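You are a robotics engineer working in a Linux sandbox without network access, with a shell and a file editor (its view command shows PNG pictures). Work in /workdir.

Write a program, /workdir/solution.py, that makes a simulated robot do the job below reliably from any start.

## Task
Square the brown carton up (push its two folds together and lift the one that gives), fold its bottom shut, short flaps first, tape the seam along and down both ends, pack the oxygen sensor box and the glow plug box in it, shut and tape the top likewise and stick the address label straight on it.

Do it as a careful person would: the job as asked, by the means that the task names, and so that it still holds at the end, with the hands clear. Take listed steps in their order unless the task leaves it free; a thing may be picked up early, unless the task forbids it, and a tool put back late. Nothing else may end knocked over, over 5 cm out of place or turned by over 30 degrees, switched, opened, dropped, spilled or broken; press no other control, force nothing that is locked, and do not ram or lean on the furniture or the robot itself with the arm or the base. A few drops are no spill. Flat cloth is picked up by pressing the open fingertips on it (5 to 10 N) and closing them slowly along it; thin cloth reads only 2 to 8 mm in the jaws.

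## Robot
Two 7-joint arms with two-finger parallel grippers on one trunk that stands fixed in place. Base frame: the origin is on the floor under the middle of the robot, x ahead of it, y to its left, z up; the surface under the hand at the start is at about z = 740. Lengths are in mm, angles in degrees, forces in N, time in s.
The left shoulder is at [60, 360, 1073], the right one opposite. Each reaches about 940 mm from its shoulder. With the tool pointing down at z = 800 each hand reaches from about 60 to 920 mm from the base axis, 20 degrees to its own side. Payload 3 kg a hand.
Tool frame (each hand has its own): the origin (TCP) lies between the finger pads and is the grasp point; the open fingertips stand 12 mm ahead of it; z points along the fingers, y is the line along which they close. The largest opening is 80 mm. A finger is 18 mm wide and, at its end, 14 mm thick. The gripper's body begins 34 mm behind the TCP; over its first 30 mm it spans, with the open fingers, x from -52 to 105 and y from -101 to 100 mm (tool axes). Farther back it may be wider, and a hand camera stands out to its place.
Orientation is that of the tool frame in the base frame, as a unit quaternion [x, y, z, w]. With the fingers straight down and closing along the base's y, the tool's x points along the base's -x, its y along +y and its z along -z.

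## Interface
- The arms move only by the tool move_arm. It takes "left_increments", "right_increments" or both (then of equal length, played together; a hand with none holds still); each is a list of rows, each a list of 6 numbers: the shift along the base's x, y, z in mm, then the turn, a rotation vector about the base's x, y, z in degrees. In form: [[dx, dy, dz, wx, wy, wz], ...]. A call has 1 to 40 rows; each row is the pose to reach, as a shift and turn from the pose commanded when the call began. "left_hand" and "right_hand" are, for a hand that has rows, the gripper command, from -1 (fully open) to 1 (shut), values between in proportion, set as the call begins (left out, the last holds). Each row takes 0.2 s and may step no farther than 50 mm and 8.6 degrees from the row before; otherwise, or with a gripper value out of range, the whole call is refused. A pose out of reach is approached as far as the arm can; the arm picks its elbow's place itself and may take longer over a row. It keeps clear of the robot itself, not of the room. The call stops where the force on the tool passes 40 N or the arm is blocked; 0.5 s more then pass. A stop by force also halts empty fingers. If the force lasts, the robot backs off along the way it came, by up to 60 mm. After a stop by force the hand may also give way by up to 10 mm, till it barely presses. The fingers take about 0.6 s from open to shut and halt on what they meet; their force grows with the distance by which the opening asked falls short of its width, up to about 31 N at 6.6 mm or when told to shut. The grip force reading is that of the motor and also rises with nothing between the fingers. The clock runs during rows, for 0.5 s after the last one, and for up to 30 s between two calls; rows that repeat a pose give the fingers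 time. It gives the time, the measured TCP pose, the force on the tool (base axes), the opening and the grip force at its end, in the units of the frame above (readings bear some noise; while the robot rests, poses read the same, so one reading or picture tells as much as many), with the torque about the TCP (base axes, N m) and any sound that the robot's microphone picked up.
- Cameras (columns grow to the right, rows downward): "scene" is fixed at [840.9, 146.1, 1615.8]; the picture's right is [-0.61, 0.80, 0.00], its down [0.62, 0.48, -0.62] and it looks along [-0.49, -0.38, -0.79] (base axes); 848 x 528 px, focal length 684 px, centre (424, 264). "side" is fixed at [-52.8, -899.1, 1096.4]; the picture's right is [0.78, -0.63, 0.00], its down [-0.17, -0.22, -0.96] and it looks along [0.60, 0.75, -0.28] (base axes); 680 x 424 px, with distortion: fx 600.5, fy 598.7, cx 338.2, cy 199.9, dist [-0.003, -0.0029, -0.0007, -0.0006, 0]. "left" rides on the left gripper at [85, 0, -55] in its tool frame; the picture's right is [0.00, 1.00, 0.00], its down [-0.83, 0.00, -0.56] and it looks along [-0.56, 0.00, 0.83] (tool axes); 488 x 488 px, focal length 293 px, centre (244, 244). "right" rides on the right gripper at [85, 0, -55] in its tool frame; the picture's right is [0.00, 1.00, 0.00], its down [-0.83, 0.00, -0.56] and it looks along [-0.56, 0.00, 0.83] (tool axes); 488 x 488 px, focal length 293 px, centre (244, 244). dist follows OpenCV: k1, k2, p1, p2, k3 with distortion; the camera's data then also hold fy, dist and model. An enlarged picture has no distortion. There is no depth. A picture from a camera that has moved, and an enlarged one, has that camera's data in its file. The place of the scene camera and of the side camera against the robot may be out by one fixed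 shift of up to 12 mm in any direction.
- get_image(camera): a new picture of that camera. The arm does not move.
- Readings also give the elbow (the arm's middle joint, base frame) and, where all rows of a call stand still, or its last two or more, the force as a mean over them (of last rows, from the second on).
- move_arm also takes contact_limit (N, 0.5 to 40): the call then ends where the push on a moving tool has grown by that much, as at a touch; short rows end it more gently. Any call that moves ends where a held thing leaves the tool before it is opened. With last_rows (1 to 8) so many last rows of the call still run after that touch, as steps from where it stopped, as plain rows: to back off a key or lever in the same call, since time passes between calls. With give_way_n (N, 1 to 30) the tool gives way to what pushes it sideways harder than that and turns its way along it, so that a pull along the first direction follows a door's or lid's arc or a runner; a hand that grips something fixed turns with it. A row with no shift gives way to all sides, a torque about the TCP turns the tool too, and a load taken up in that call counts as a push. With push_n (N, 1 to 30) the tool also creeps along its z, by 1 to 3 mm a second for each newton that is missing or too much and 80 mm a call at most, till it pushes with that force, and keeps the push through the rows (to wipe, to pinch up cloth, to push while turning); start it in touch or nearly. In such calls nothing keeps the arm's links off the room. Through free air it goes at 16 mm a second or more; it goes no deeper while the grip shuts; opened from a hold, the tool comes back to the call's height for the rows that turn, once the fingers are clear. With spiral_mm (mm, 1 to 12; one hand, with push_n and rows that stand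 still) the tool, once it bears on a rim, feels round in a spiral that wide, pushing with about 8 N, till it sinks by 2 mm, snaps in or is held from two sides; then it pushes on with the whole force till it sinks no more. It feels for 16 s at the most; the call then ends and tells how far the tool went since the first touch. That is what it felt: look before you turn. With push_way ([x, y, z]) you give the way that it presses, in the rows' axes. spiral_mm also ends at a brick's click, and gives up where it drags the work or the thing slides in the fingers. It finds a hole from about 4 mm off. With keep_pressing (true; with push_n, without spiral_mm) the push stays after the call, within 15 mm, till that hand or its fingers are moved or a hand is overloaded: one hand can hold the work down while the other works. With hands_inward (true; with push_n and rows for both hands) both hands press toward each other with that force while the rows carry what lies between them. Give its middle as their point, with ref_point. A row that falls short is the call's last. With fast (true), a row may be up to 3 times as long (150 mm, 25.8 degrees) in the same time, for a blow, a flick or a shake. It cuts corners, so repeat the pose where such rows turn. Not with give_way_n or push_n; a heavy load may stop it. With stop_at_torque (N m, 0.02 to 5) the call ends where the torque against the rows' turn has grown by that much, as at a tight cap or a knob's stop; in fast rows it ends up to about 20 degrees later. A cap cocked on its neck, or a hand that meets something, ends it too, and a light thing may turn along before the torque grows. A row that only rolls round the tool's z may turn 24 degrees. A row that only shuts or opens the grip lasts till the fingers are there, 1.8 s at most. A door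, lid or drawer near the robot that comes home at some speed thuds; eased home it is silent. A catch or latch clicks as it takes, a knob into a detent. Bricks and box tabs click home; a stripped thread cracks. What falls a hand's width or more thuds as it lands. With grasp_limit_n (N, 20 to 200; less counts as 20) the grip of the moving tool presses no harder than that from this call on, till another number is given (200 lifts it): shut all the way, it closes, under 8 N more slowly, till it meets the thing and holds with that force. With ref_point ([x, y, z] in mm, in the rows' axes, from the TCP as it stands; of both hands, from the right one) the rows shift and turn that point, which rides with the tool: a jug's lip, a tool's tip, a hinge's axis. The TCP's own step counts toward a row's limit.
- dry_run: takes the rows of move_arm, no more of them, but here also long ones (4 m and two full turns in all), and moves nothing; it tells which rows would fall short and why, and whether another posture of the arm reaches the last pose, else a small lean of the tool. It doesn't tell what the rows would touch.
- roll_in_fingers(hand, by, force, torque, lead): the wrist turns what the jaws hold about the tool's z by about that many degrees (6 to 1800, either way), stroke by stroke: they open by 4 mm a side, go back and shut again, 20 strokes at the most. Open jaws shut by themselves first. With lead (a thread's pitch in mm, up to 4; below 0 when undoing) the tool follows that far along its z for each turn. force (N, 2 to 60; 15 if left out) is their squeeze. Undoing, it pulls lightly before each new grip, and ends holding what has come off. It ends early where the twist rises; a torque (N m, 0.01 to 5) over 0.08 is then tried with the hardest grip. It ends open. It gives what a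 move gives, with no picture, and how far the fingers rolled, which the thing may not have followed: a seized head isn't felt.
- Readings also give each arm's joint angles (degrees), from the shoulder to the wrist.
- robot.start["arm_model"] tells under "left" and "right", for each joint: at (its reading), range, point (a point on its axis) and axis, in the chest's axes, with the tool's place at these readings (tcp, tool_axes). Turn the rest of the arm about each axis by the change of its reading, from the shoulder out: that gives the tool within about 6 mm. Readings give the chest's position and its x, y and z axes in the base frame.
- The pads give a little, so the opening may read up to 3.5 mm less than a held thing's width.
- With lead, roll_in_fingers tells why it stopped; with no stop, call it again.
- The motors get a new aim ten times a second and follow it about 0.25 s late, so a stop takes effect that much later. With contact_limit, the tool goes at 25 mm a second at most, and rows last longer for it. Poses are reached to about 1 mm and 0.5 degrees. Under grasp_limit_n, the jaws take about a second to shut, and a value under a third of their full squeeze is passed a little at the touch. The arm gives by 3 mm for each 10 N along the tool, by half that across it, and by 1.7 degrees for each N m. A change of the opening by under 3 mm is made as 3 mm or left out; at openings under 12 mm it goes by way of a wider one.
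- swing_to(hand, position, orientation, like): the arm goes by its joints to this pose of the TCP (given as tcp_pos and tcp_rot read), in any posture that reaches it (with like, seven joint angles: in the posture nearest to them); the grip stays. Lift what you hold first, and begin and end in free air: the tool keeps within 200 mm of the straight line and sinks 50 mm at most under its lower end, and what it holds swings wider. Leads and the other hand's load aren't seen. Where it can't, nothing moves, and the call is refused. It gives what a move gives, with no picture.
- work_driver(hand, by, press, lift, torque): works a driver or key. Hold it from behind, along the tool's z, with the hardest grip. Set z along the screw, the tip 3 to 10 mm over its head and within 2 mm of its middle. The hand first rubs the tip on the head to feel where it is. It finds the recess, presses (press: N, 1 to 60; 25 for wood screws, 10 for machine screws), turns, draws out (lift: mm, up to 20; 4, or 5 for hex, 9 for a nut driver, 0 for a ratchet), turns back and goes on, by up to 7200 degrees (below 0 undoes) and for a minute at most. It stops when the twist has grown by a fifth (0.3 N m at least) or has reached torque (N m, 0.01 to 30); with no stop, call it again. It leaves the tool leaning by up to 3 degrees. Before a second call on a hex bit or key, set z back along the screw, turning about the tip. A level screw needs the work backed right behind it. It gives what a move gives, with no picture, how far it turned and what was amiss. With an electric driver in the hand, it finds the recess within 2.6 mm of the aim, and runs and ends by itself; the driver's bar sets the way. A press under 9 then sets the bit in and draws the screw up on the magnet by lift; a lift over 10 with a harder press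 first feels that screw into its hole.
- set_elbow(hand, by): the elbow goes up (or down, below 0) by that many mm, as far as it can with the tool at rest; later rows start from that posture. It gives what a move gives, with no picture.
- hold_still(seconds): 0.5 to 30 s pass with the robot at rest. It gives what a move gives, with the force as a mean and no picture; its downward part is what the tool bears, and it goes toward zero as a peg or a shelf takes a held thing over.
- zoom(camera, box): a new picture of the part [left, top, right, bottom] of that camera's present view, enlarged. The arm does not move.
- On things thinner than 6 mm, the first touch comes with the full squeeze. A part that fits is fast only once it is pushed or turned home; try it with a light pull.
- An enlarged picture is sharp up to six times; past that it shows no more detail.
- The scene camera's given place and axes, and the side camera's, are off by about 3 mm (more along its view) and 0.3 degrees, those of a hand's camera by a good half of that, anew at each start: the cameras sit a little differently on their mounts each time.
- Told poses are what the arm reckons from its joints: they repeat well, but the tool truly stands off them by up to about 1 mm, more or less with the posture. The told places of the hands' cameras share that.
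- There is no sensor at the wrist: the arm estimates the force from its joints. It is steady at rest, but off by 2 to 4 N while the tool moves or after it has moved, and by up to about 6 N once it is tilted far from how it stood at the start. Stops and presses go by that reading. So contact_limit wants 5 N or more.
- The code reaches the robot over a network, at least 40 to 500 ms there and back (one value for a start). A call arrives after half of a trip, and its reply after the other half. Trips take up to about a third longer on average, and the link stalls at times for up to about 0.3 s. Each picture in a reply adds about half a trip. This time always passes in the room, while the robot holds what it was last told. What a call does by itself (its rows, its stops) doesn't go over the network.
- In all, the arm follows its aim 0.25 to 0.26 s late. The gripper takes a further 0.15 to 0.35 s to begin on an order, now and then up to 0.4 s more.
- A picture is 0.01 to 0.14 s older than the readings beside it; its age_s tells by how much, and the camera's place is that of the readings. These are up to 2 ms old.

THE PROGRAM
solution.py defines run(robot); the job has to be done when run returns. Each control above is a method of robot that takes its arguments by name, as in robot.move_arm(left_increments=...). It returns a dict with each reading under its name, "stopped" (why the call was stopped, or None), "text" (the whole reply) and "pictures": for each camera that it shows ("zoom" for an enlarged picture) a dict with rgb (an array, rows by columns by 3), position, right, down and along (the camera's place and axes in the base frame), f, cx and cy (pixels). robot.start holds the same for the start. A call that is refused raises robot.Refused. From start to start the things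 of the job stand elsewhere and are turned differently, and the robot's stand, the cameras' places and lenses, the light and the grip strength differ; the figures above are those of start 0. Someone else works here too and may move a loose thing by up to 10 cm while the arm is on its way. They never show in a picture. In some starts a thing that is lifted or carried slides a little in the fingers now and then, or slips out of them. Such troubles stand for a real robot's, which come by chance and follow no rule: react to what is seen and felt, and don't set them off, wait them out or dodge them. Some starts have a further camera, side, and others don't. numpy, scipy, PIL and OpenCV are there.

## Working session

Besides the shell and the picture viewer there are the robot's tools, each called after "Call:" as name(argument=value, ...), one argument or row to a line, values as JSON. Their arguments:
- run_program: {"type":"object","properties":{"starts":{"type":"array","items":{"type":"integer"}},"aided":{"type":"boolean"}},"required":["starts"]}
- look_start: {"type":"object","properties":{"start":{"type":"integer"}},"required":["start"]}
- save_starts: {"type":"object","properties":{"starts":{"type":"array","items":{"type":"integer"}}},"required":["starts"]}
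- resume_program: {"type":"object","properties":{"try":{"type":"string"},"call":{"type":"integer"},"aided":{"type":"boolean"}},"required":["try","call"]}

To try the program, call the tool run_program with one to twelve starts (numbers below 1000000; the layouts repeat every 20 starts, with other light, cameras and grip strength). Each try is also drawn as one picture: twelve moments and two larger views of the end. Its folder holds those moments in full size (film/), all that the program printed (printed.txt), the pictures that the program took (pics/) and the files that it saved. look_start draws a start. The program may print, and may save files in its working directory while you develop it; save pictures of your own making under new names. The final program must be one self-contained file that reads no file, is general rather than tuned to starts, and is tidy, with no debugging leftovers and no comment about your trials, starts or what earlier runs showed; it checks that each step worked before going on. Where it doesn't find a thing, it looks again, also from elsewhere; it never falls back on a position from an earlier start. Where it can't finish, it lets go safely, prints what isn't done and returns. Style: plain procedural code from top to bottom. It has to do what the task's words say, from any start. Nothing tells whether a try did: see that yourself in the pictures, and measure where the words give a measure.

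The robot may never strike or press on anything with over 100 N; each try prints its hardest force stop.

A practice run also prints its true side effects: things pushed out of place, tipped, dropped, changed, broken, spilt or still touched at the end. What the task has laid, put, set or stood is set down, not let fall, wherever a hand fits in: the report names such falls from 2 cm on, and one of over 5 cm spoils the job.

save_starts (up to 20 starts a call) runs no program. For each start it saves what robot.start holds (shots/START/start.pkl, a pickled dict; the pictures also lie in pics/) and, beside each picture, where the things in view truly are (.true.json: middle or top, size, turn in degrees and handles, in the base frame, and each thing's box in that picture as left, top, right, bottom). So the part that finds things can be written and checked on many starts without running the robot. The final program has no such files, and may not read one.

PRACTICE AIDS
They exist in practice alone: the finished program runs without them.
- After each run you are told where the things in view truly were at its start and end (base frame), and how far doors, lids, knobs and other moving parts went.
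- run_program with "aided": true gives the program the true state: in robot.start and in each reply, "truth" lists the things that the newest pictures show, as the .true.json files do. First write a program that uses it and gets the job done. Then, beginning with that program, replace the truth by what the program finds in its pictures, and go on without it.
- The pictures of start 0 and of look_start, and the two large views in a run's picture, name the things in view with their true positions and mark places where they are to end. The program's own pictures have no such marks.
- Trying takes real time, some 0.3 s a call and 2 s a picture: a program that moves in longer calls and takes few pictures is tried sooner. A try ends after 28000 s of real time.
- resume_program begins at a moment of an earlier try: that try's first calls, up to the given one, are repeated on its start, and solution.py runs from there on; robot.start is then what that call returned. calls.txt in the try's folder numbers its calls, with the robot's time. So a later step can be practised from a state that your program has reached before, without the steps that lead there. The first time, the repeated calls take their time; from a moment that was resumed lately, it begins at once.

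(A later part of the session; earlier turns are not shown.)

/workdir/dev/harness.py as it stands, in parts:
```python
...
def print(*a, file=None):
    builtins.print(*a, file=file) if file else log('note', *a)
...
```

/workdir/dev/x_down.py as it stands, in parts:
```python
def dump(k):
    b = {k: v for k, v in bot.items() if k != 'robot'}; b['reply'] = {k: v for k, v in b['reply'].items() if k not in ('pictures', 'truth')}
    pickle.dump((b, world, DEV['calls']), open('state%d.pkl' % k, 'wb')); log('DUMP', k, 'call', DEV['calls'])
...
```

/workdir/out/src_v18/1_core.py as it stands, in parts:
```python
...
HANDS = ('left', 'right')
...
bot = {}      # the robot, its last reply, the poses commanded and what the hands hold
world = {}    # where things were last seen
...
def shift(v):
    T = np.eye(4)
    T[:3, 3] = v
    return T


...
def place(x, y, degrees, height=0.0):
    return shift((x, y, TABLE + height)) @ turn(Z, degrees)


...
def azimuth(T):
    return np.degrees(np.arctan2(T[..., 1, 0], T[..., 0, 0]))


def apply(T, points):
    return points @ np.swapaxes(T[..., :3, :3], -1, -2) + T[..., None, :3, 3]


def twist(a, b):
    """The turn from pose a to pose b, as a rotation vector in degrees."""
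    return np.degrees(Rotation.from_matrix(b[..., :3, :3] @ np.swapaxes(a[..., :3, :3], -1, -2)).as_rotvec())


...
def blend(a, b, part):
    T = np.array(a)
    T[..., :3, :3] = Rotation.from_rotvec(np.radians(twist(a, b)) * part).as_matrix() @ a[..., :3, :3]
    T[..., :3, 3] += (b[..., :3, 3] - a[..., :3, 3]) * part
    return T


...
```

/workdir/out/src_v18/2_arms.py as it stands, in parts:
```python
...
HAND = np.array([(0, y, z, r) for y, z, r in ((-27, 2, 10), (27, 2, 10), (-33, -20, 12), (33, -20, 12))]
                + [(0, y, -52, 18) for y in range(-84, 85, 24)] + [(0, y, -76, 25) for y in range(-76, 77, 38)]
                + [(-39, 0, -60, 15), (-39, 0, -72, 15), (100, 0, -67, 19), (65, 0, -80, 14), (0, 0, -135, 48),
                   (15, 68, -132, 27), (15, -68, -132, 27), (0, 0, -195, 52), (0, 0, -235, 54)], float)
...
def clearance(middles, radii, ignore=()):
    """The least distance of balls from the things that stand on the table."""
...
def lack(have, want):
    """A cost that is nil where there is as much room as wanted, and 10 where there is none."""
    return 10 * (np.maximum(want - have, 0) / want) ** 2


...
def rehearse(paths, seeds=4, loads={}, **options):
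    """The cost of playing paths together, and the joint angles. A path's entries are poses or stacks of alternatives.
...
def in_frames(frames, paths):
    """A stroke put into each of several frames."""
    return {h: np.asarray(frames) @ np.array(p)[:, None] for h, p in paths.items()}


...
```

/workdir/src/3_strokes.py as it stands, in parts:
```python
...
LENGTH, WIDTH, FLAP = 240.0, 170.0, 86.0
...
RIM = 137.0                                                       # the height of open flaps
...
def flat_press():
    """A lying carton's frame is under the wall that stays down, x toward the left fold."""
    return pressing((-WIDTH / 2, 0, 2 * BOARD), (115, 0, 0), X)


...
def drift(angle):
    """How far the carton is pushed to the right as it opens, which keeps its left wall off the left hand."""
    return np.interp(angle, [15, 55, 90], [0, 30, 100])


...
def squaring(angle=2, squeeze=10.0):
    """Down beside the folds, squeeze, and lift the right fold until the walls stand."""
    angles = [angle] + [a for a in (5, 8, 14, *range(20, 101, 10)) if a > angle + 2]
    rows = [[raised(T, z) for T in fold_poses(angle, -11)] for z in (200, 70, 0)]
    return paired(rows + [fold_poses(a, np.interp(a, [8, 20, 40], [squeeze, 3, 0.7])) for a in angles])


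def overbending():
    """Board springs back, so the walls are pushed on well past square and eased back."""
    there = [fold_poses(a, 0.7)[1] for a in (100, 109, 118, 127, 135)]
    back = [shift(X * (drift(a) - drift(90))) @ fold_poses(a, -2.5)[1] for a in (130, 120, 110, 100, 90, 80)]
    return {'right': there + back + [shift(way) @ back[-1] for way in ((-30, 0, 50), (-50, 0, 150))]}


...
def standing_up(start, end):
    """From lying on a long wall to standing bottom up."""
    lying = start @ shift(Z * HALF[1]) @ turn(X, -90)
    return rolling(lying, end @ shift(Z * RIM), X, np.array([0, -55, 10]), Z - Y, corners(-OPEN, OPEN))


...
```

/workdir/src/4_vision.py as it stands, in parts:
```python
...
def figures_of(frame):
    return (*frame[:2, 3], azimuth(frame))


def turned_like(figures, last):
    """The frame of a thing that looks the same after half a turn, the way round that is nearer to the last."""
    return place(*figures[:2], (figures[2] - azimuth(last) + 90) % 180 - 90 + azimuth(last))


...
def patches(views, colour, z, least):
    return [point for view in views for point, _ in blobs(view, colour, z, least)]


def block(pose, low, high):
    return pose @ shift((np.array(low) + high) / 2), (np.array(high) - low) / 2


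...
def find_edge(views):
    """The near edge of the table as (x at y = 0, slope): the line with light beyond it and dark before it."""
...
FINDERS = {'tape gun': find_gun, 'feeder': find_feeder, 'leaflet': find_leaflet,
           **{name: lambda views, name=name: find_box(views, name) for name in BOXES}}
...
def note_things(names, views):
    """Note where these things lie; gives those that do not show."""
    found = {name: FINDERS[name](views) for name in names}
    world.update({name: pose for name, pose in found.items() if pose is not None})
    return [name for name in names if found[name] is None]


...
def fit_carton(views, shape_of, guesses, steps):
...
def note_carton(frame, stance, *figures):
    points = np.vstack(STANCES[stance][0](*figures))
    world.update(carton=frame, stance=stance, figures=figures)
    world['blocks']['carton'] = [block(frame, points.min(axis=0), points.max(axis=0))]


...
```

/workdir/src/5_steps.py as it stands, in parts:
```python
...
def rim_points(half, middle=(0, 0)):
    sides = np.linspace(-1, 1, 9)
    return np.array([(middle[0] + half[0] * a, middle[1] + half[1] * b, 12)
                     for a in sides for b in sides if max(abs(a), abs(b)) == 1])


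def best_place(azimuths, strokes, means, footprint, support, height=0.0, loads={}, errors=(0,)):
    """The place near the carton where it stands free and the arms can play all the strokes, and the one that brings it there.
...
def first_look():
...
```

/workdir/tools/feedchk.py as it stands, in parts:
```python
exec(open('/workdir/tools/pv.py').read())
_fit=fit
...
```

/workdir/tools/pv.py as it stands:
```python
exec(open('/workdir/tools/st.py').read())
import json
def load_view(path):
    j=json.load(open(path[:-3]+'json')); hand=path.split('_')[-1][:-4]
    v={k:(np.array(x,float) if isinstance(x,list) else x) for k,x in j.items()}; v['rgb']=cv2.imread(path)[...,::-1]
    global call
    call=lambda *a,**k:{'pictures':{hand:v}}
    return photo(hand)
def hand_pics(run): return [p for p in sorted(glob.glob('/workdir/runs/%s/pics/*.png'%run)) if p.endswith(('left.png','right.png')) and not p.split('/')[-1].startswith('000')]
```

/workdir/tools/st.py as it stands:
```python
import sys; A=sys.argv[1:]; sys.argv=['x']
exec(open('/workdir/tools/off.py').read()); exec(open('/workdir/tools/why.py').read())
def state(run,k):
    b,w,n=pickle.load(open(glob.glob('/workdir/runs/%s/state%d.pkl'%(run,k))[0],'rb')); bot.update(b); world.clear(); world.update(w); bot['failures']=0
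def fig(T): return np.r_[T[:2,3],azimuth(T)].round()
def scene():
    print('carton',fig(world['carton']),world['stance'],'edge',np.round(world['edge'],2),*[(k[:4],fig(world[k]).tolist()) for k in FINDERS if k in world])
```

```bash
cd /workdir && python3 - <<'E'
import cv2,numpy as np,glob
r='/workdir/runs/141_start109/'
a=[cv2.imread(r+'film/'+n) for n in ('01_68s.png','02_109s.png')]
P=[p for p in sorted(glob.glob(r+'pics/0[0-5]*.png'))]; print(P)
b=[cv2.resize(cv2.imread(p),(340,340)) for p in P if 15<int(p.split('/')[-1][:3])<58][:5]
top=cv2.resize(np.hstack(a),(1700,int(a[0].shape[0]*850/a[0].shape[1])))
cv2.imwrite('/tmp/a.png',np.vstack([top,np.hstack(b)]))
E
grep -n hold_still runs/129_start91/calls.txt | head -2; cat runs/129_start91/printed.txt;  sed -n 20,42p runs/129_start91/calls.txt | cut -c1-150
```

```text
['/workdir/runs/141_start109/pics/000_left.png', '/workdir/runs/141_start109/pics/000_right.png', '/workdir/runs/141_start109/pics/000_scene.png', '/workdir/runs/141_start109/pics/000_side.png', '/workdir/runs/141_start109/pics/004_left.png', '/workdir/runs/141_start109/pics/005_right.png', '/workdir/runs/141_start109/pics/010_left.png', '/workdir/runs/141_start109/pics/011_right.png', '/workdir/runs/141_start109/pics/016_left.png', '/workdir/runs/141_start109/pics/017_right.png', '/workdir/runs/141_start109/pics/022_left.png', '/workdir/runs/141_start109/pics/023_right.png', '/workdir/runs/141_start109/pics/037_left.png', '/workdir/runs/141_start109/pics/038_right.png', '/workdir/runs/141_start109/pics/044_left.png', '/workdir/runs/141_start109/pics/045_right.png']
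43:43 127.8 s hold_still
77:77 247.6 s hold_still
trouble: stopped in row 18 (right hand): the force on the tool passed its limit at 40 N (the readings are from after the stop); the commanded pose is now the measured one
the label lies 0 degrees off straight
the carton is packed, taped and labelled
20 75.8 s get_image
21 78.2 s move_arm
22 80.1 s move_arm
23 81.4 s move_arm
24 83.2 s move_arm
25 87.4 s move_arm
26 90.1 s move_arm
27 92.7 s swing_to
28 95.3 s swing_to
29 96.5 s move_arm
30 98.5 s move_arm
31 99.0 s get_image
32 99.9 s get_image
33 104.2 s swing_to
34 106.9 s swing_to
35 108.0 s move_arm
36 108.4 s get_image
37 109.5 s get_image
38 111.9 s move_arm
39 114.6 s move_arm
40 116.9 s move_arm
41 120.8 s move_arm
42 125.4 s move_arm[ WARN:0@0.016] global loadsave.cpp:275 findDecoder imread_('/workdir/runs/141_start109/film/01_68s.png'): can't open/read file: check file path/integrity
[ WARN:0@0.016] global loadsave.cpp:275 findDecoder imread_('/workdir/runs/141_start109/film/02_109s.png'): can't open/read file: check file path/integrity
Traceback (most recent call last):
  File "<stdin>", line 6, in <module>
AttributeError: 'NoneType' object has no attribute 'shape'
```

View /tmp/a.png

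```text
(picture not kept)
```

```bash
cd /workdir && python3 - <<'E'
import cv2,numpy as np,glob
r='/workdir/runs/141_start109/'
F=sorted(glob.glob(r+'film/*')); print(F[:4])
a=[cv2.imread(n) for n in F[1:3]]
b=[cv2.resize(cv2.imread(r+'pics/'+p+'.png'),(425,425)) for p in ('022_left','037_left','038_right','044_left')]
top=cv2.resize(np.hstack(a),(1700,int(a[0].shape[0]*850/a[0].shape[1])))
cv2.imwrite('/tmp/a.png',np.vstack([top,np.hstack(b)]))
E
sed -n 1,50p runs/141_start109/calls.txt | tr '\n' ';'; grep -n "def squaring" -A26 src/3_strokes.py; sed -n 74,80p src/5_steps.py; grep -n "def carton_has_moved" -A8 src/4_vision.py
```

```text
['/workdir/runs/141_start109/film/00_0s.png', '/workdir/runs/141_start109/film/01_77s.png', '/workdir/runs/141_start109/film/02_112s.png', '/workdir/runs/141_start109/film/03_184s.png']
1 1.8 s swing_to;2 3.8 s swing_to;3 4.5 s move_arm;4 4.6 s get_image;5 5.3 s get_image;6 7.2 s swing_to;7 8.5 s swing_to;8 9.3 s move_arm;9 9.4 s get_image;10 10.0 s get_image;11 40.1 s swing_to;12 43.5 s swing_to;13 44.3 s move_arm;14 44.4 s get_image;15 44.9 s get_image;16 60.8 s swing_to;17 62.8 s swing_to;18 63.6 s move_arm;19 63.7 s get_image;20 64.2 s get_image;21 66.1 s move_arm;22 67.7 s move_arm;23 68.7 s move_arm;24 70.1 s move_arm;25 71.3 s move_arm;26 73.7 s move_arm;27 76.7 s swing_to;28 78.8 s swing_to;29 79.7 s move_arm;30 81.5 s move_arm;31 81.6 s get_image;32 82.2 s get_image;33 85.9 s swing_to;34 87.9 s swing_to;35 88.7 s move_arm;36 88.8 s get_image;37 89.2 s get_image;38 91.3 s move_arm;39 93.4 s move_arm;40 95.5 s hold_still;41 97.3 s move_arm;42 99.1 s move_arm;43 102.7 s move_arm;44 106.3 s move_arm;45 108.6 s swing_to;46 111.9 s swing_to;47 112.7 s move_arm;48 112.8 s get_image;49 113.4 s get_image;50 115.3 s swing_to;83:def squaring(angle=2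, squeeze=10.0):
84-    """Down beside the folds, squeeze, and lift the right fold until the walls stand."""
85-    angles = [angle] + [a for a in (5, 8, 14, *range(20, 101, 10)) if a > angle + 2]
86-    rows = [[raised(T, z) for T in fold_poses(angle, -11)] for z in (200, 70, 0)]
87-    return paired(rows + [fold_poses(a, np.interp(a, [8, 20, 40], [squeeze, 3, 0.7])) for a in angles])
88-
89-
90-def overbending():
91-    """Board springs back, so the walls are pushed on well past square and eased back."""
92-    there = [fold_poses(a, 0.7)[1] for a in (100, 109, 118, 127, 135)]
93-    back = [shift(X * (drift(a) - drift(90))) @ fold_poses(a, -2.5)[1] for a in (130, 120, 110, 100, 90, 80)]
94-    return {'right': there + back + [shift(way) @ back[-1] for way in ((-30, 0, 50), (-50, 0, 150))]}
95-
96-
97-def trimming(angle):
98-    """Fingertips on the top of the lying carton draw it over the wall below."""
99-    top, end = WIDTH + 2 * BOARD + TIP, WIDTH * cos(angle) - 40
100-    ways = (-40, 120), (-40, 25), (-40, -1.5), (end, -1.5), (end, 25), (-40, 120)
101-    return {'right': [tool((x, 0, top + up), -Z, -X) for x, up in ways]}
102-
103-
104-def tips_on_walls(axis, spot, camera, clear):
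105-    """Flat fingertips on two opposite walls, or that far clear of them."""
106-    return [tool(spot + axis * side * (HALF @ axis + TIP + clear), -axis * side, camera) for side in (1, -1)]
107-
108-
109-def carried(start, end, lift, hull, count=6):
def approach(frame, paths, **how):
    """Bring the hands to the start of a stroke on the carton, and see that it has not been moved meanwhile."""
    take_up(frame, paths, **how)
    if any(carton_has_moved(photo(h)) for h in paths if not bot[h, 'busy'] and reading(h, 'opening') > 75):
        raise Trouble('the carton has been moved')


419:def carton_has_moved(view):
420-    """Whether bare table shows well within the outline that the carton should have."""
421-    mask = outline(view, STANCES[world['stance']][0](*world['figures']), world['carton'])
422-    inside = (cv2.erode(mask, np.ones((31, 31))) > 0) & view['seen']
423-    return np.count_nonzero(view['colours']['table'] & inside) > 0.08 * np.count_nonzero(inside) + 2000
424-
425-
426-def colours_at(view, frame, x, y, z):
427-    pixels = project(view, apply(frame, np.stack(np.broadcast_arrays(x, y, z), axis=-1))).astype(np.float32)
```

View /tmp/a.png

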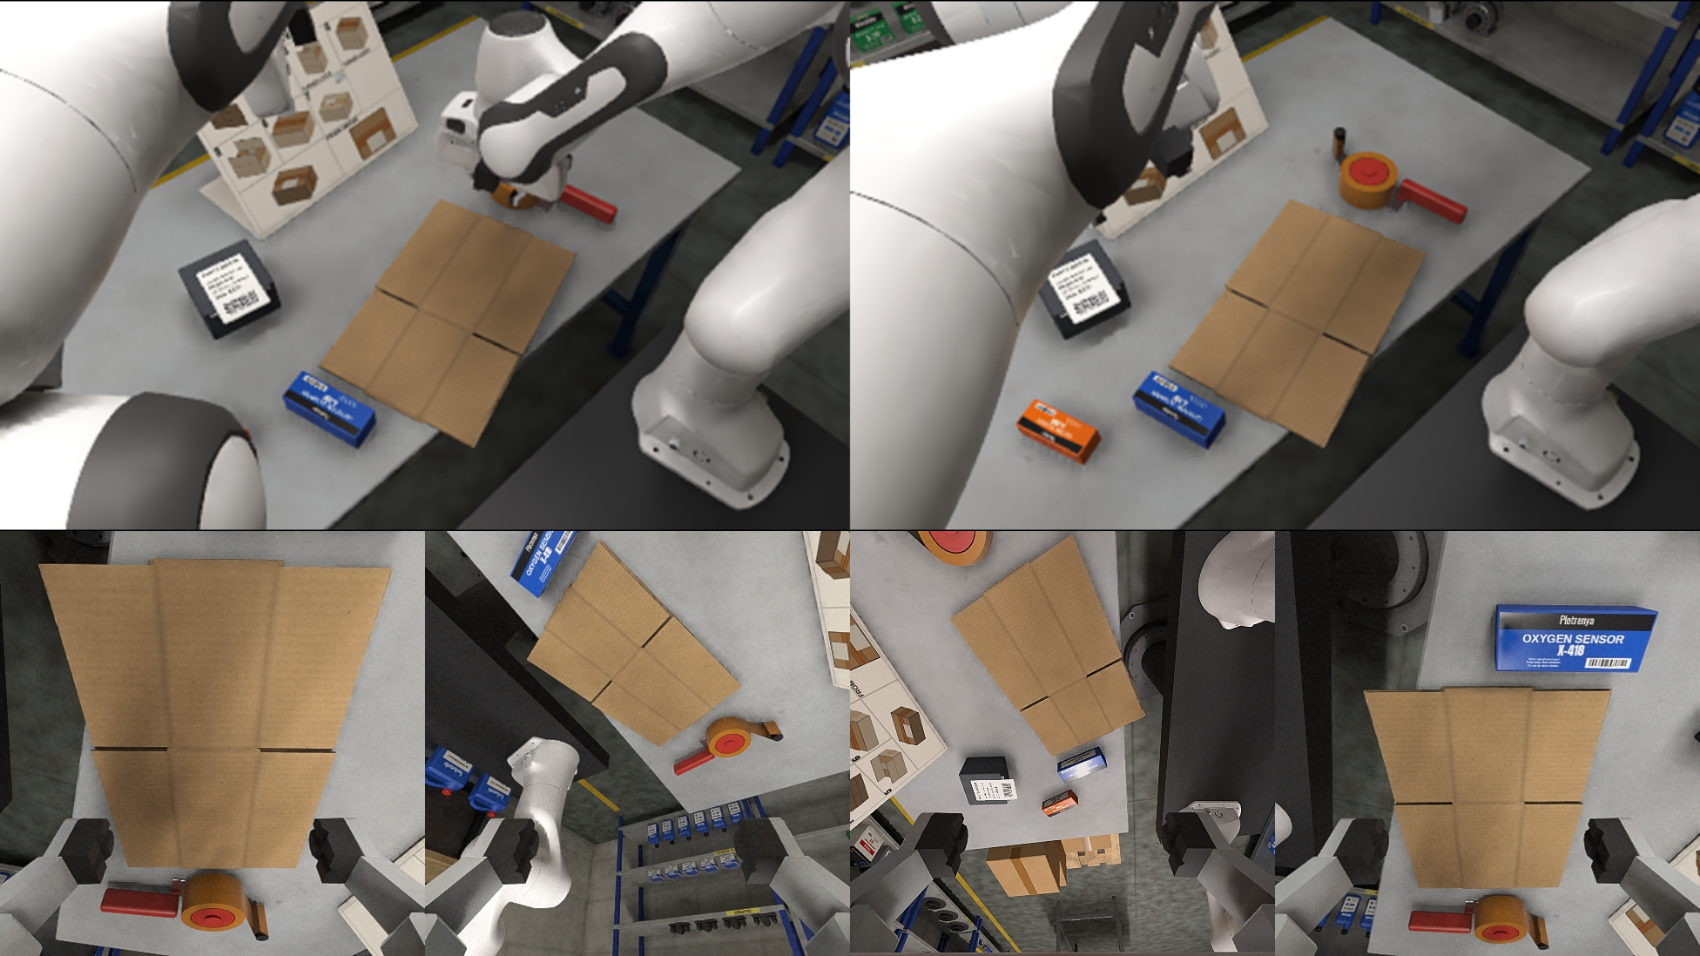

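```bash
cd /workdir && python3 - <<'E'
import cv2,numpy as np,glob
r='/workdir/runs/141_start109/'
b=[cv2.resize(cv2.imread(r+'pics/'+p+'.png'),(400,400)) for p in ('004_left','010_left','016_left','017_right','023_right','045_right')]
cv2.imwrite('/tmp/a.png',np.vstack([np.hstack(b[:3]),np.hstack(b[3:])]))
E
sed -n 308,418p src/4_vision.py; sed -n 10,68p src/5_steps.py; sed -n 81,89p src/5_steps.py; grep -n "def feel_way" -A16 src/*.py; grep -n "look_round()" src/5_steps.py
```

```text
def look(target, distance, again=0, slants=(20, 30), sides=OWN_SIDES, aim=19):
    """Pictures of a place by the free hands, from one of several sets of sides; each look again comes from elsewhere."""
    hands, options = free_hands(), []
    for some in sides:
        ways = [[(side + 20 * again, slant + 5 * again) for side in some[h] for slant in slants] for h in hands]
        options += itertools.product(*ways)

    def lay_out(option):
        return {h: [camera_pose(np.array(target), *way, distance + 40 * again, aim)] for h, way in zip(hands, option)}
    take_up(np.eye(4), lay_out(easiest(options, lay_out, ignore=())), ignore=())
    if min(reading(h, 'opening') for h in hands) < 75:
        jaws(hands, 80)
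    return [photo(h) for h in hands]


FINDERS = {'tape gun': find_gun, 'feeder': find_feeder, 'leaflet': find_leaflet,
           **{name: lambda views, name=name: find_box(views, name) for name in BOXES}}


def overview(again=0):
    views = []
    for x, back in ((400, 16), (540, 8)):
        fingers = -Z * cos(back) - X * sin(back)
        take_up(np.eye(4), {h: [tool((x - 40 * again, -220 + (240 + 60 * again) * SIDE[h], 1220), fingers, -X)]
                            for h in free_hands()})
        if min(reading(h, 'opening') for h in free_hands()) < 75:
            jaws(free_hands(), 80)
        views += [photo(h) for h in free_hands()]
    return views


def note_things(names, views):
    """Note where these things lie; gives those that do not show."""
    found = {name: FINDERS[name](views) for name in names}
    world.update({name: pose for name, pose in found.items() if pose is not None})
    return [name for name in names if found[name] is None]


def survey(*names):
    """Look over the whole table for its edge and for these things; gives the pictures."""
    for again in range(3):
        views = overview(again)
        world['edge'] = world.get('edge') or find_edge(views)
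        if world['edge']:
            names = note_things(names, views)
            if not names:
                return views
    raise Trouble('could not find the ' + (', the '.join(names) or 'table'))


def look_round():
    """Loose things may have been moved since they were last seen."""
    rest = world.get('gun rest')
    note_things([name for name in ('tape gun', *BOXES) if name in world['blocks']], overview())
    world['gun rest'] = rest


def fit_carton(views, shape_of, guesses, steps):
    weights = []
    for view in views:
        mask = ((view['colours']['brown'] | view['colours']['orange']) & view['seen']).astype(np.uint8)
        if world['packed']:
            cv2.drawContours(mask, cv2.findContours(mask, cv2.RETR_EXTERNAL, cv2.CHAIN_APPROX_SIMPLE)[0], -1, 1, -1)
        view['colours']['carton'] = mask > 0
        weights.append(votes(view, rest=-0.5, carton=1))
        for name in ('tape gun', 'feeder', *BOXES):
            for T, half in world['blocks'].get(name, ()):
                weights[-1][outline(view, [corners(-half, half)], T) > 0] *= 0.3
    return fit(views, weights, shape_of, guesses, steps)


# The ways the carton can stand: its shape, guesses at the shape's figures and first steps for them.
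FLAP_GUESSES = [(0, 0, -5, -5, 0), (90, 90, -10, -10, 0), (90, 90, 50, 50, 0), (90, 90, 90, 90, 0)]
STANCES = {'lying': (lying_shape, [(2,), (30,), (60,), (90,)], [8]),
           'bottom up': (lambda *f: standing_shape(RIM, f[:4], f[4]), FLAP_GUESSES, [12, 12, 12, 12, 6]),
           'on end': (on_end_shape, [()], []),
           'upright': (lambda *f: standing_shape(HALF[2], f[:4], f[4]), FLAP_GUESSES, [12, 12, 12, 12, 6]),
           'shut': (lambda: standing_shape(HALF[2], [90] * 4), [()], [])}


def find_carton(*stances):
    """Look for the carton where it should be, then all about; notes which way it stands and gives its frame on the table."""
    misses = 0
    for _ in range(5):
        last, (middle, half) = world['carton'], world['blocks']['carton'][0]
        slants = (20, 30) if half[2] < 20 else (42, 50) if stances == ('lying',) else (30, 42)
        views = look(middle[:3, 3], min(3 * np.linalg.norm(half), 600), misses % 3, slants) if misses != 2 else survey()
        places = [figures_of(last)]
        places += [(*p[:2], azimuth(last) + a)
                   for p in patches(views, 'brown', half[2], 15000) for a in (-60, -30, 0, 30, 60, 90)]
        fits = []
        for stance in stances:
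            shape_of, guesses, steps = STANCES[stance]
            fits.append((*fit_carton(views, shape_of, [(*p, *g) for p in places for g in guesses], steps), stance))
        found, quality, stance = max(fits, key=lambda f: f[1])
        if quality < 0.78:
            misses += 1
            continue
        note_carton(turned_like(found, last), stance, *found[3:])
        if np.linalg.norm(world['blocks']['carton'][0][0][:3, 3] - middle[:3, 3]) < 70:
            return world['carton']
    raise Trouble('the carton does not look as it should')


def note_carton(frame, stance, *figures):
    points = np.vstack(STANCES[stance][0](*figures))
    world.update(carton=frame, stance=stance, figures=figures)
    world['blocks']['carton'] = [block(frame, points.min(axis=0), points.max(axis=0))]


def best_place(azimuths, strokes, means, footprint, support, height=0.0, loads={}, errors=(0,)):
    """The place near the carton where it stands free and the arms can play all the strokes, and the one that brings it there.

    A stroke may be given as a list of ways to play it. The first one is played with the loads, and has to fit
    also where the carton comes to stand turned by any of the errors."""
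    here, strokes = world['carton'], [ways if isinstance(ways, list) else [ways] for ways in strokes]
    swept = footprint if world['stance'] == 'lying' else rim_points(HALF)
    to_pack = [name for name in BOXES if name in world['blocks'] and world['stance'] == 'upright']

    def best_of(places, seeds, errors):
        frames = np.array([here] + places)
        away = np.arange(len(frames)) > 0
        cost = 1.5 * away + np.linalg.norm(frames[:, :3, 3] - here[:3, 3], axis=1) / 150
        cost += np.linalg.norm(twist(here, frames), axis=1) / 60
        on_way = np.array([blend(np.broadcast_to(here, frames.shape), frames, part / 8) for part in range(1, 8)])
        cost += lack(clearance(apply(on_way, swept), 0, ('carton',)).min(axis=0), 10)
        cost += lack(clearance(apply(frames, footprint), 0, ('carton',)), 25)
        for name in to_pack:
            out = np.abs(apply(np.linalg.inv(frames) @ world[name], BOX_ROOM)) - HALF
            cost += 2 * lack(np.linalg.norm(np.maximum(out, 0), axis=-1).min(axis=1), 65)
        feet = apply(frames, support)
        cost += lack((feet[..., 0] - world['edge'][0] - world['edge'][1] * feet[..., 1]).min(axis=1), 20)
        for ways in strokes:
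            for poses in in_frames(raised(frames, height), ways[0]).values():
                alive = cost < 30
                cost[alive] += lack(clearance(apply(poses[:, alive], HAND[:, :3]), HAND[:, 3], ('carton',)).min(axis=0), 12) / 2
        for ways in [*strokes, [means]]:
            alive = np.argsort(cost)[:700]
            alive = alive[cost[alive] < cost[alive[0]] + 25]
            frames, cost, away = frames[alive], cost[alive], away[alive]
            held, turns = (loads, errors) if ways is strokes[0] else ({}, (0,))
            costs = [[rehearse(in_frames(raised(frames @ turn(Z, a), height), paths), seeds, held)[0] for paths in ways]
                     for a in turns]
            cost += np.min(costs, axis=1).mean(axis=0) * (away | (ways[0] is not means))
        return frames[cost.argmin()]
    grid = itertools.product(range(320, 721, 20), range(-380, 1, 25), azimuths)
    rough = best_of([place(*figures) for figures in grid], 4, (0,))
    return best_of([shift((x, y, 0)) @ rough @ turn(Z, a)
                    for x, y, a in itertools.product((-10, 0, 10), range(-24, 25, 12), (-3, 0, 3))], 10, errors)


def taping_place(height, means, *further):
    return best_place(np.arange(12, 49, 4), [taping_paths(), *further], means, rim_points(HALF), rim_points((75, 50)),
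                      height, {'right': GUN_LOAD}, (-1.5, 0, 1.5))


# ------------------------------------------------------------------ the steps
def at_height(paths, height):
    return {h: [raised(T, height) for T in path] for h, path in paths.items()}


def find_lying():
    return find_carton('lying'), world['figures'][0]


def find_standing(height):
    """The frame in the middle of the standing carton's walls."""
    return raised(find_carton('bottom up' if height == RIM else 'upright'), height)

def first_look():
    views = survey(*FINDERS)
    guesses = [(*(p[:2] + np.array([cos(a), sin(a)]) * WIDTH / 2), a)
               for p in patches(views, 'brown', 0, 30000) for a in range(10, 180, 20)]
    if not guesses:
        raise Trouble('could not find the carton')
    note_carton(place(*fit_carton(views, lambda: lying_shape(2), guesses, ())[0]), 'lying', 2)


src/1_core.py:152:def feel_way(frame, paths, rows, limit=12, **options):
src/1_core.py-153-    """Play poses where nothing should be in the way."""
src/1_core.py-154-    if stroke(frame, paths, rows, contact_limit=limit, **options):
src/1_core.py-155-        raise Trouble('a hand met something in its way')
src/1_core.py-156-
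src/1_core.py-157-
src/1_core.py-158-def nudge(hands, way, **options):
src/1_core.py-159-    return move({h: shift(way) @ bot[h] for h in hands}, **options)
src/1_core.py-160-
src/1_core.py-161-
src/1_core.py-162-def jaws(hands, opening, **options):
src/1_core.py-163-    move({h: [bot[h]] * 4 for h in hands}, opening=opening, **options)
src/1_core.py-164-
src/1_core.py-165-
src/1_core.py-166-def close_on(hands, name, thinnest, thickest, force=200):
src/1_core.py-167-    jaws(hands, 0, grasp_limit_n=force)
src/1_core.py-168-    jaws(hands, 0)
153:    look_round()
534:    look_round()
680:                look_round()
```

View /tmp/a.png

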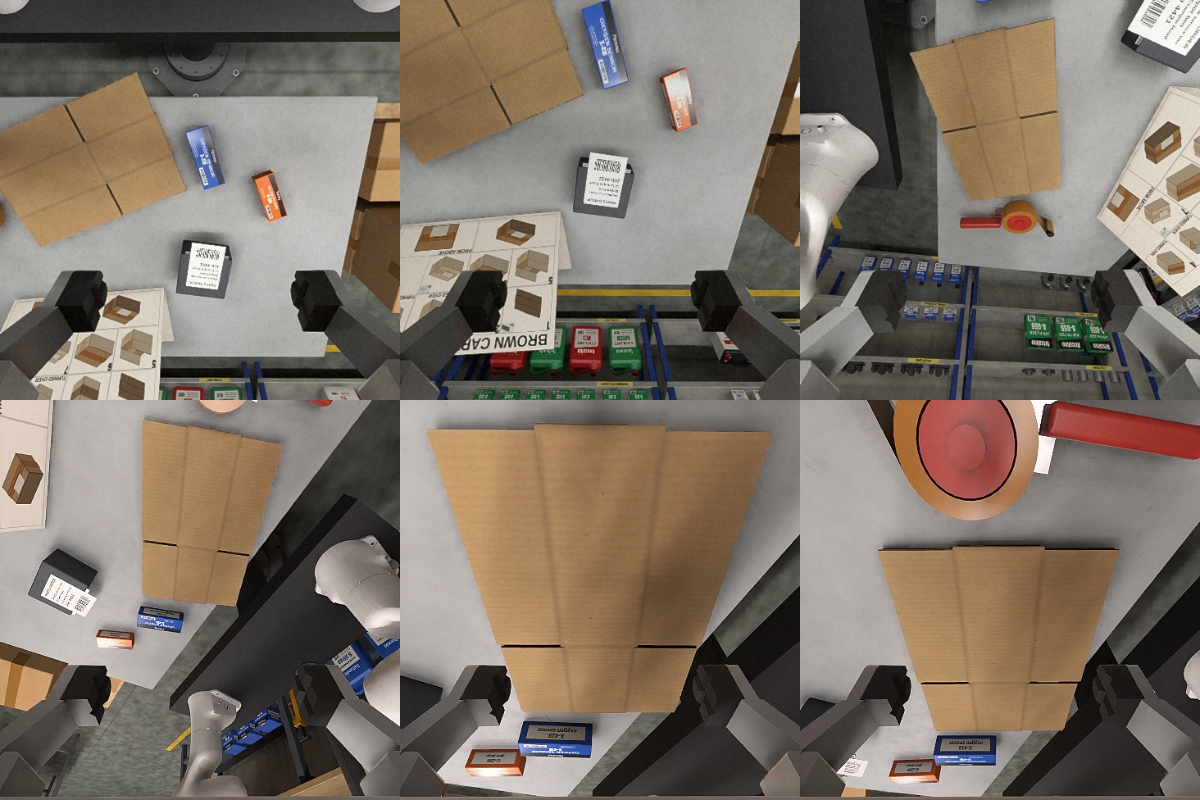

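```bash
cd /workdir && sed -n 50,95p runs/141_start109/calls.txt | tr '\n' ';'; ls runs/141_start109/pics | grep png | sed -n 17,32p | tr '\n' ' '; cat > /tmp/d3.py <<'E'
exec(open('/workdir/tools/pv.py').read())
run=A[0]; P=hand_pics(run)
world.clear(); world.update(blocks={'trunk': [block(np.eye(4), (-400, -130, 0), (-60, 130, 1700))]}, packed={}, strips={})
first=[load_view(p) for p in P[:4]]; world['edge']=find_edge(first); note_things(list(FINDERS),first)
survey=lambda *a:first
first_look(); scene()
def at(i):
    v=[load_view(p) for p in P[i:i+2]]
    f,q=fit_carton(v,lying_shape,[(*figures_of(world['carton']),2)]+[(*p[:2], azimuth(world['carton']) + a,2) for p in patches(v, 'brown', 3, 15000) for a in (-30, 0, 30)],[8]); print(P[i][-14:],f.round(1),round(q,2))
    note_carton(turned_like(f,world['carton']),'lying',f[3])
    for h,poses in in_frames(np.array([world['carton']]),squaring()).items():
        print('  ',h,clearance(apply(poses,HAND[:,:3]),HAND[:,3],('carton',)).min(axis=0).round(1))
def plan():
    squared=shift(-X*drift(90)); flat = rim_points(((LENGTH + WIDTH) / 2, RIM), (-WIDTH / 2, 0))
    g=best_place(np.arange(67.5, 121, 7.5), [squaring(), overbending(), standing_up(squared, squared)], flat_press(), flat, rim_points((LENGTH / 2, 70)))
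    print('goal',fig(g),[clearance(apply(poses,HAND[:,:3]),HAND[:,3],('carton',)).min().round(1) for h,poses in in_frames(np.array([g]),squaring()).items()])
at(4); plan(); at(8); plan()
for i in map(int,A[1:]): at(i)
E
python3 /tmp/d3.py 141_start109 16 20; grep -n "^def lack" -A5 src/*.py; grep -n "^HAND " -A8 src/*.py; grep -n "^def fold_poses" -A14 src/3_strokes.py
```

```text
50 115.3 s swing_to;51 116.7 s swing_to;52 117.5 s move_arm;53 117.6 s get_image;54 118.2 s get_image;55 135.0 s swing_to;56 137.6 s swing_to;57 138.4 s move_arm;58 138.5 s get_image;59 139.1 s get_image;60 152.7 s swing_to;61 154.7 s swing_to;62 155.5 s move_arm;63 155.6 s get_image;64 156.1 s get_image;65 158.1 s move_arm;66 160.5 s move_arm;67 162.7 s move_arm;68 166.3 s move_arm;69 171.1 s move_arm;70 171.8 s move_arm;71 172.7 s move_arm;72 177.2 s move_arm;73 179.4 s move_arm;74 184.0 s move_arm;75 194.6 s hold_still;76 202.0 s move_arm;77 205.0 s move_arm;78 207.4 s move_arm;79 213.0 s swing_to;80 215.8 s swing_to;81 216.6 s move_arm;82 218.6 s move_arm;83 218.7 s get_image;84 219.3 s get_image;85 223.8 s swing_to;86 224.6 s move_arm;87 224.7 s get_image;88 226.6 s move_arm;89 231.6 s move_arm;90 233.0 s move_arm;91 234.2 s swing_to;92 237.0 s swing_to;93 237.8 s move_arm;94 239.6 s move_arm;95 239.7 s get_image;060_left.png 061_right.png 065_left.png 066_right.png 072_left.png 073_right.png 078_left.png 079_right.png 104_left.png 105_right.png 108_right.png 117_left.png 118_right.png 123_left.png 124_right.png 128_left.png carton [ 402. -172.  111.] lying edge [280.   0.] ('tape', [506.0, -530.0, 11.0]) ('feed', [675.0, 25.0, -9.0]) ('leaf', [879.0, -280.0, 5.0]) ('oxyg', [406.0, 31.0, 18.0]) ('glow', [497.0, 182.0, 22.0])
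s/016_left.png [ 401.1 -171.9  111.6    1.3] 0.97
   left [-1.9]
   right [-13.7]
goal [ 390. -155.  108.] [np.float64(-6.9), np.float64(2.3)]
s/037_left.png [ 392.  -156.   108.7    1.7] 0.98
   left [-6.4]
   right [1.3]
goal [ 392. -156.  109.] [np.float64(-6.4), np.float64(1.3)]
s/072_left.png [ 391.7 -157.   108.9    1.2] 0.97
   left [-5.4]
   right [0.6]
s/104_left.png [ 423.8 -252.3  109.1   93.7] 0.89
   left [24.4]
   right [-38.2]
src/2_arms.py:100:def lack(have, want):
src/2_arms.py-101-    """A cost that is nil where there is as much room as wanted, and 10 where there is none."""
src/2_arms.py-102-    return 10 * (np.maximum(want - have, 0) / want) ** 2
src/2_arms.py-103-
src/2_arms.py-104-
src/2_arms.py-105-def other(hand):
src/2_arms.py:5:HAND = np.array([(0, y, z, r) for y, z, r in ((-27, 2, 10), (27, 2, 10), (-33, -20, 12), (33, -20, 12))]
src/2_arms.py-6-                + [(0, y, -52, 18) for y in range(-84, 85, 24)] + [(0, y, -76, 25) for y in range(-76, 77, 38)]
src/2_arms.py-7-                + [(-39, 0, -60, 15), (-39, 0, -72, 15), (100, 0, -67, 19), (65, 0, -80, 14), (0, 0, -135, 48),
src/2_arms.py-8-                   (15, 68, -132, 27), (15, -68, -132, 27), (0, 0, -195, 52), (0, 0, -235, 54)], float)
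src/2_arms.py-9-NO_LOAD = np.zeros((0, 4))
src/2_arms.py-10-USUAL_JOINTS = np.array([0, 0, 0, 120, 0, 60, -45.0])
src/2_arms.py-11-REST = np.array([-20, -20, 0, 120, 0, 80, -20.0])
src/2_arms.py-12-LEAST_BEND = 25.0      # of the elbow; a straighter arm counts as stretched
src/2_arms.py-13-
66:def fold_poses(angle, squeeze):
67-    """Fingers at the two folds of a carton opened by an angle.
68-
69-    The left wall rises against the back of the left hand; at last the right hand leans over till its back lies on the top."""
70-    fold = LENGTH / 2 - drift(angle)
71-    left = turn(Y, np.interp(angle, [60, 100], [0, 18])) @ tool((0, 0, TIP), -Z, X)
72-    left = raised(left, 2 - apply(left, np.array([[9, 0, TIP]]))[0, 2])
73-    back = apply(left, np.array([(-9, 0, TIP), (-52, 0, -46), (-52, 0, -81)]))
74-    wall = (np.maximum(back[:, 2] - BOARD, 0) * -cos(angle) + BOARD) / sin(angle)
75-    reach = max(BOARD * sin(angle) - back[0, 0], *(wall - back[:, 0])[1:])
76-    lean = np.interp(angle, [25, 70, 100], [0, 30, 48])
77-    out, down = np.array([-cos(lean), 0, sin(lean)]), np.array([-sin(lean), 0, -cos(lean)])
78-    corner = np.array([fold - LENGTH - WIDTH * cos(angle), 0, BOARD + WIDTH * sin(angle)])
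79-    skin = BOARD * max(sin(angle - lean), sin(lean)) - squeeze
80-    return shift(X * (fold + reach - squeeze)) @ left, tool(corner + down * (7.4 - TIP) + out * (skin + 9), down, out)
```

```bash
cd /workdir && grep -n "^def clearance" -A16 src/*.py; cat > /tmp/d4.py <<'E'
exec(open('/tmp/d3.py').read().split('at(4); plan()')[0])
at(4)
here=world['carton']; flat = rim_points(((LENGTH + WIDTH) / 2, RIM), (-WIDTH / 2, 0)); support=rim_points((LENGTH / 2, 70)); squared=shift(-X*drift(90))
S=[squaring(), overbending(), standing_up(squared, squared)]
def parts(frames,reh=True):
    c={}
    c['away']=1.5+np.linalg.norm(frames[:, :3, 3] - here[:3, 3], axis=1) / 150+np.linalg.norm(twist(here, frames), axis=1) / 60
    on_way = np.array([blend(np.broadcast_to(here, frames.shape), frames, part / 8) for part in range(1, 8)])
    c['way']=lack(clearance(apply(on_way, flat), 0, ('carton',)).min(axis=0), 10)
    c['foot']=lack(clearance(apply(frames, flat), 0, ('carton',)), 25)
    feet = apply(frames, support); c['feet']=lack((feet[..., 0] - world['edge'][0] - world['edge'][1] * feet[..., 1]).min(axis=1), 20)
    cl={}
    for i,s in enumerate(S):
        for h,poses in in_frames(frames,s).items():
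            cl[h[0]+str(i)]=clearance(apply(poses, HAND[:, :3]), HAND[:, 3], ('carton',)).min(axis=0); c[h[0]+str(i)]=lack(cl[h[0]+str(i)],12)/2
    if reh:
        for i,s in enumerate(S+[flat_press()]): c['reh%d'%i]=rehearse(in_frames(frames,s),6,{})[0]
    return c,cl
G=np.array([place(*f) for f in itertools.product(range(340, 601, 10), range(-260, -60, 8), np.arange(70,131,4))])
c,cl=parts(G,False); tot=sum(c.values()); m=np.minimum(cl['l0'],cl['r0'])
idx=np.r_[np.argsort(tot)[:6],[i for i in np.argsort(tot) if m[i]>4][:8]]
c,cl=parts(G[idx])
for k,i in enumerate(idx): print(fig(G[i]),'tot %.1f'%sum(v[k] for v in c.values()),{n:round(float(v[k]),1) for n,v in c.items() if v[k]>0.3},'cl',cl['l0'][k].round(),cl['r0'][k].round())
g=place(392,-156,108.7)
for h,poses in in_frames(np.array([g]),squaring()).items():
    M=np.array([clearance(apply(poses,HAND[j:j+1,:3]),HAND[j:j+1,3],('carton',))[:,0] for j in range(len(HAND))]); print(h,M.min(0).round(),M.argmin(0))
E
python3 /tmp/d4.py 141_start109
```

```text
src/2_arms.py:89:def clearance(middles, radii, ignore=()):
src/2_arms.py-90-    """The least distance of balls from the things that stand on the table."""
src/2_arms.py-91-    least = np.full(middles.shape[:-2], 1000.0)
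src/2_arms.py-92-    for name, blocks in world['blocks'].items():
src/2_arms.py-93-        for T, half in blocks if name not in ignore else ():
src/2_arms.py-94-            out = np.abs((middles - T[:3, 3]) @ T[:3, :3]) - half
src/2_arms.py-95-            distance = np.linalg.norm(np.maximum(out, 0), axis=-1) + np.minimum(out.max(axis=-1), 0)
src/2_arms.py-96-            least = np.minimum(least, (distance - radii).min(axis=-1))
src/2_arms.py-97-    return least
src/2_arms.py-98-
src/2_arms.py-99-
src/2_arms.py-100-def lack(have, want):
src/2_arms.py-101-    """A cost that is nil where there is as much room as wanted, and 10 where there is none."""
src/2_arms.py-102-    return 10 * (np.maximum(want - have, 0) / want) ** 2
src/2_arms.py-103-
src/2_arms.py-104-
src/2_arms.py-105-def other(hand):
carton [ 402. -172.  111.] lying edge [280.   0.] ('tape', [506.0, -530.0, 11.0]) ('feed', [675.0, 25.0, -9.0]) ('leaf', [879.0, -280.0, 5.0]) ('oxyg', [406.0, 31.0, 18.0]) ('glow', [497.0, 182.0, 22.0])
s/016_left.png [ 401.1 -171.9  111.6    1.3] 0.97
   left [-1.9]
   right [-13.7]
[ 390. -148.  102.] tot 50.8 {'away': 1.8, 'l0': 16.8, 'r0': 0.4, 'reh0': 30.1, 'reh2': 0.6, 'reh3': 0.3} cl -10.0 8.0
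[ 370. -148.   90.] tot 62.9 {'away': 2.1, 'foot': 0.4, 'l0': 16.8, 'reh0': 33.6, 'reh1': 1.0, 'reh2': 1.4, 'reh3': 7.2} cl -10.0 9.0
[ 400. -148.  102.] tot 54.5 {'away': 1.8, 'l0': 16.8, 'r0': 1.8, 'reh0': 32.8, 'reh2': 0.7, 'reh3': 0.3} cl -10.0 5.0
[ 370. -156.   90.] tot 65.9 {'away': 2.1, 'foot': 0.5, 'l0': 16.8, 'r0': 1.1, 'reh0': 35.3, 'reh1': 1.1, 'reh2': 1.6, 'reh3': 7.3} cl -10.0 6.0
[ 410. -148.  106.] tot 55.4 {'away': 1.8, 'l0': 16.8, 'r0': 2.2, 'reh0': 33.6, 'reh2': 0.6, 'reh3': 0.3} cl -10.0 4.0
[ 400. -148.  106.] tot 55.5 {'away': 1.8, 'l0': 16.8, 'r0': 2.2, 'reh0': 33.6, 'reh2': 0.6, 'reh3': 0.3} cl -10.0 4.0
[ 450. -148.   74.] tot 39.4 {'away': 2.5, 'way': 8.2, 'foot': 14.2, 'l0': 0.6, 'l2': 0.7, 'reh0': 7.6, 'reh2': 3.7, 'reh3': 1.9} cl 8.0 14.0
[ 440. -148.   70.] tot 564.1 {'away': 2.5, 'way': 9.0, 'foot': 17.0, 'l0': 0.6, 'l2': 0.7, 'reh0': 524.6, 'reh2': 3.0, 'reh3': 6.6} cl 8.0 43.0
[ 460. -140.   74.] tot 49.8 {'away': 2.6, 'way': 8.4, 'foot': 21.9, 'l0': 0.8, 'r0': 0.9, 'l2': 0.7, 'reh0': 9.4, 'reh2': 4.0, 'reh3': 0.8} cl 7.0 7.0
[ 450. -140.   74.] tot 52.7 {'away': 2.5, 'way': 14.0, 'foot': 16.6, 'l0': 2.2, 'l2': 0.7, 'reh0': 11.2, 'reh2': 3.5, 'reh3': 1.8} cl 4.0 16.0
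[ 450. -148.   70.] tot 193.2 {'away': 2.6, 'way': 10.4, 'foot': 21.9, 'l0': 0.6, 'l2': 0.7, 'reh0': 149.8, 'reh2': 3.0, 'reh3': 4.2} cl 8.0 34.0
[ 460. -148.   74.] tot 54.7 {'away': 2.6, 'way': 11.6, 'foot': 21.9, 'l0': 0.6, 'r0': 2.0, 'l2': 0.7, 'reh0': 10.4, 'reh2': 4.0, 'reh3': 0.8} cl 8.0 4.0
[ 440. -156.   70.] tot 513.1 {'away': 2.5, 'way': 21.3, 'foot': 14.6, 'l0': 0.6, 'l2': 0.6, 'reh0': 463.9, 'reh2': 2.8, 'reh3': 6.8} cl 8.0 41.0
[ 460. -148.   70.] tot 58.1 {'away': 2.6, 'way': 16.1, 'foot': 21.9, 'l0': 0.6, 'l2': 0.7, 'reh0': 10.8, 'reh2': 3.0, 'reh3': 2.3} cl 8.0 26.0
left [162.  33.  -4.  17.  17.  17.  13.  13.  18.  24.  23.  23.  16.   8.   1.  -6.] [ 1  1  3  3  3  3  3  3  3  3 19 19 19 19 19 19]
right [145.  20.   1.   4.  13.  22.  29.  27.  42.  66.  92. 113. 129. 141. 150. 169.] [ 1  1  8 19 19 19  1  1  1  1  1  1  1  1  1  1]
```

```bash
cd /workdir && cat > tools/sqchk.py <<'E'
exec(open('/workdir/tools/pv.py').read())
for d in sorted(glob.glob('/workdir/runs/'+A[0])):
    run=d.split('/')[-1]; P=hand_pics(run)
    for h in HANDS: bot.pop((h,'cast'),None)
    world.clear(); world.update(blocks={'trunk': [block(np.eye(4), (-400, -130, 0), (-60, 130, 1700))]}, packed={}, strips={})
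    first=[load_view(p) for p in P[:4]]; world['edge']=find_edge(first); note_things(list(FINDERS),first)
    survey=lambda *a:first
    first_look(); pickle.dump(dict(world),open('/tmp/w_%s.pkl'%run,'wb'))
    squared=shift(-X*drift(90)); flat = rim_points(((LENGTH + WIDTH) / 2, RIM), (-WIDTH / 2, 0))
    S=[squaring(), overbending(), standing_up(squared, squared)]
    g=best_place(np.arange(67.5, 121, 7.5), S, flat_press(), flat, rim_points((LENGTH / 2, 70)))
    out={}
    for n in FINDERS:
        ig=[k for k in world['blocks'] if k!=n]
        c=min(clearance(apply(poses,HAND[:,:3]),HAND[:,3],ig).min() for s in S for poses in in_frames(np.array([g]),s).values())
        if c<15: out[n[:4]]=int(round(c))
    print(run,'L%d'%(int(run.split('start')[1])%20),fig(g),out,flush=True)
E
(python3 tools/sqchk.py '141_*' > /tmp/f1.txt 2>&1; python3 tools/sqchk.py '127_start8[0-5]' >> /tmp/f1.txt ) &  (python3 tools/sqchk.py '129_*' > /tmp/f2.txt 2>&1;  python3 tools/sqchk.py '127_start8[6-9]' >> /tmp/f2.txt); wait; cat /tmp/f1.txt /tmp/f2.txt | sort -k2.3n; sed -n 268,302p src/5_steps.py; sed -n 340,346p src/5_steps.py; sed -n 533,600p src/5_steps.py
```

```text
Still running in the background as job /tmp/bash_jobs.1000/6e36bba2bb31 (pid 12772).
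```

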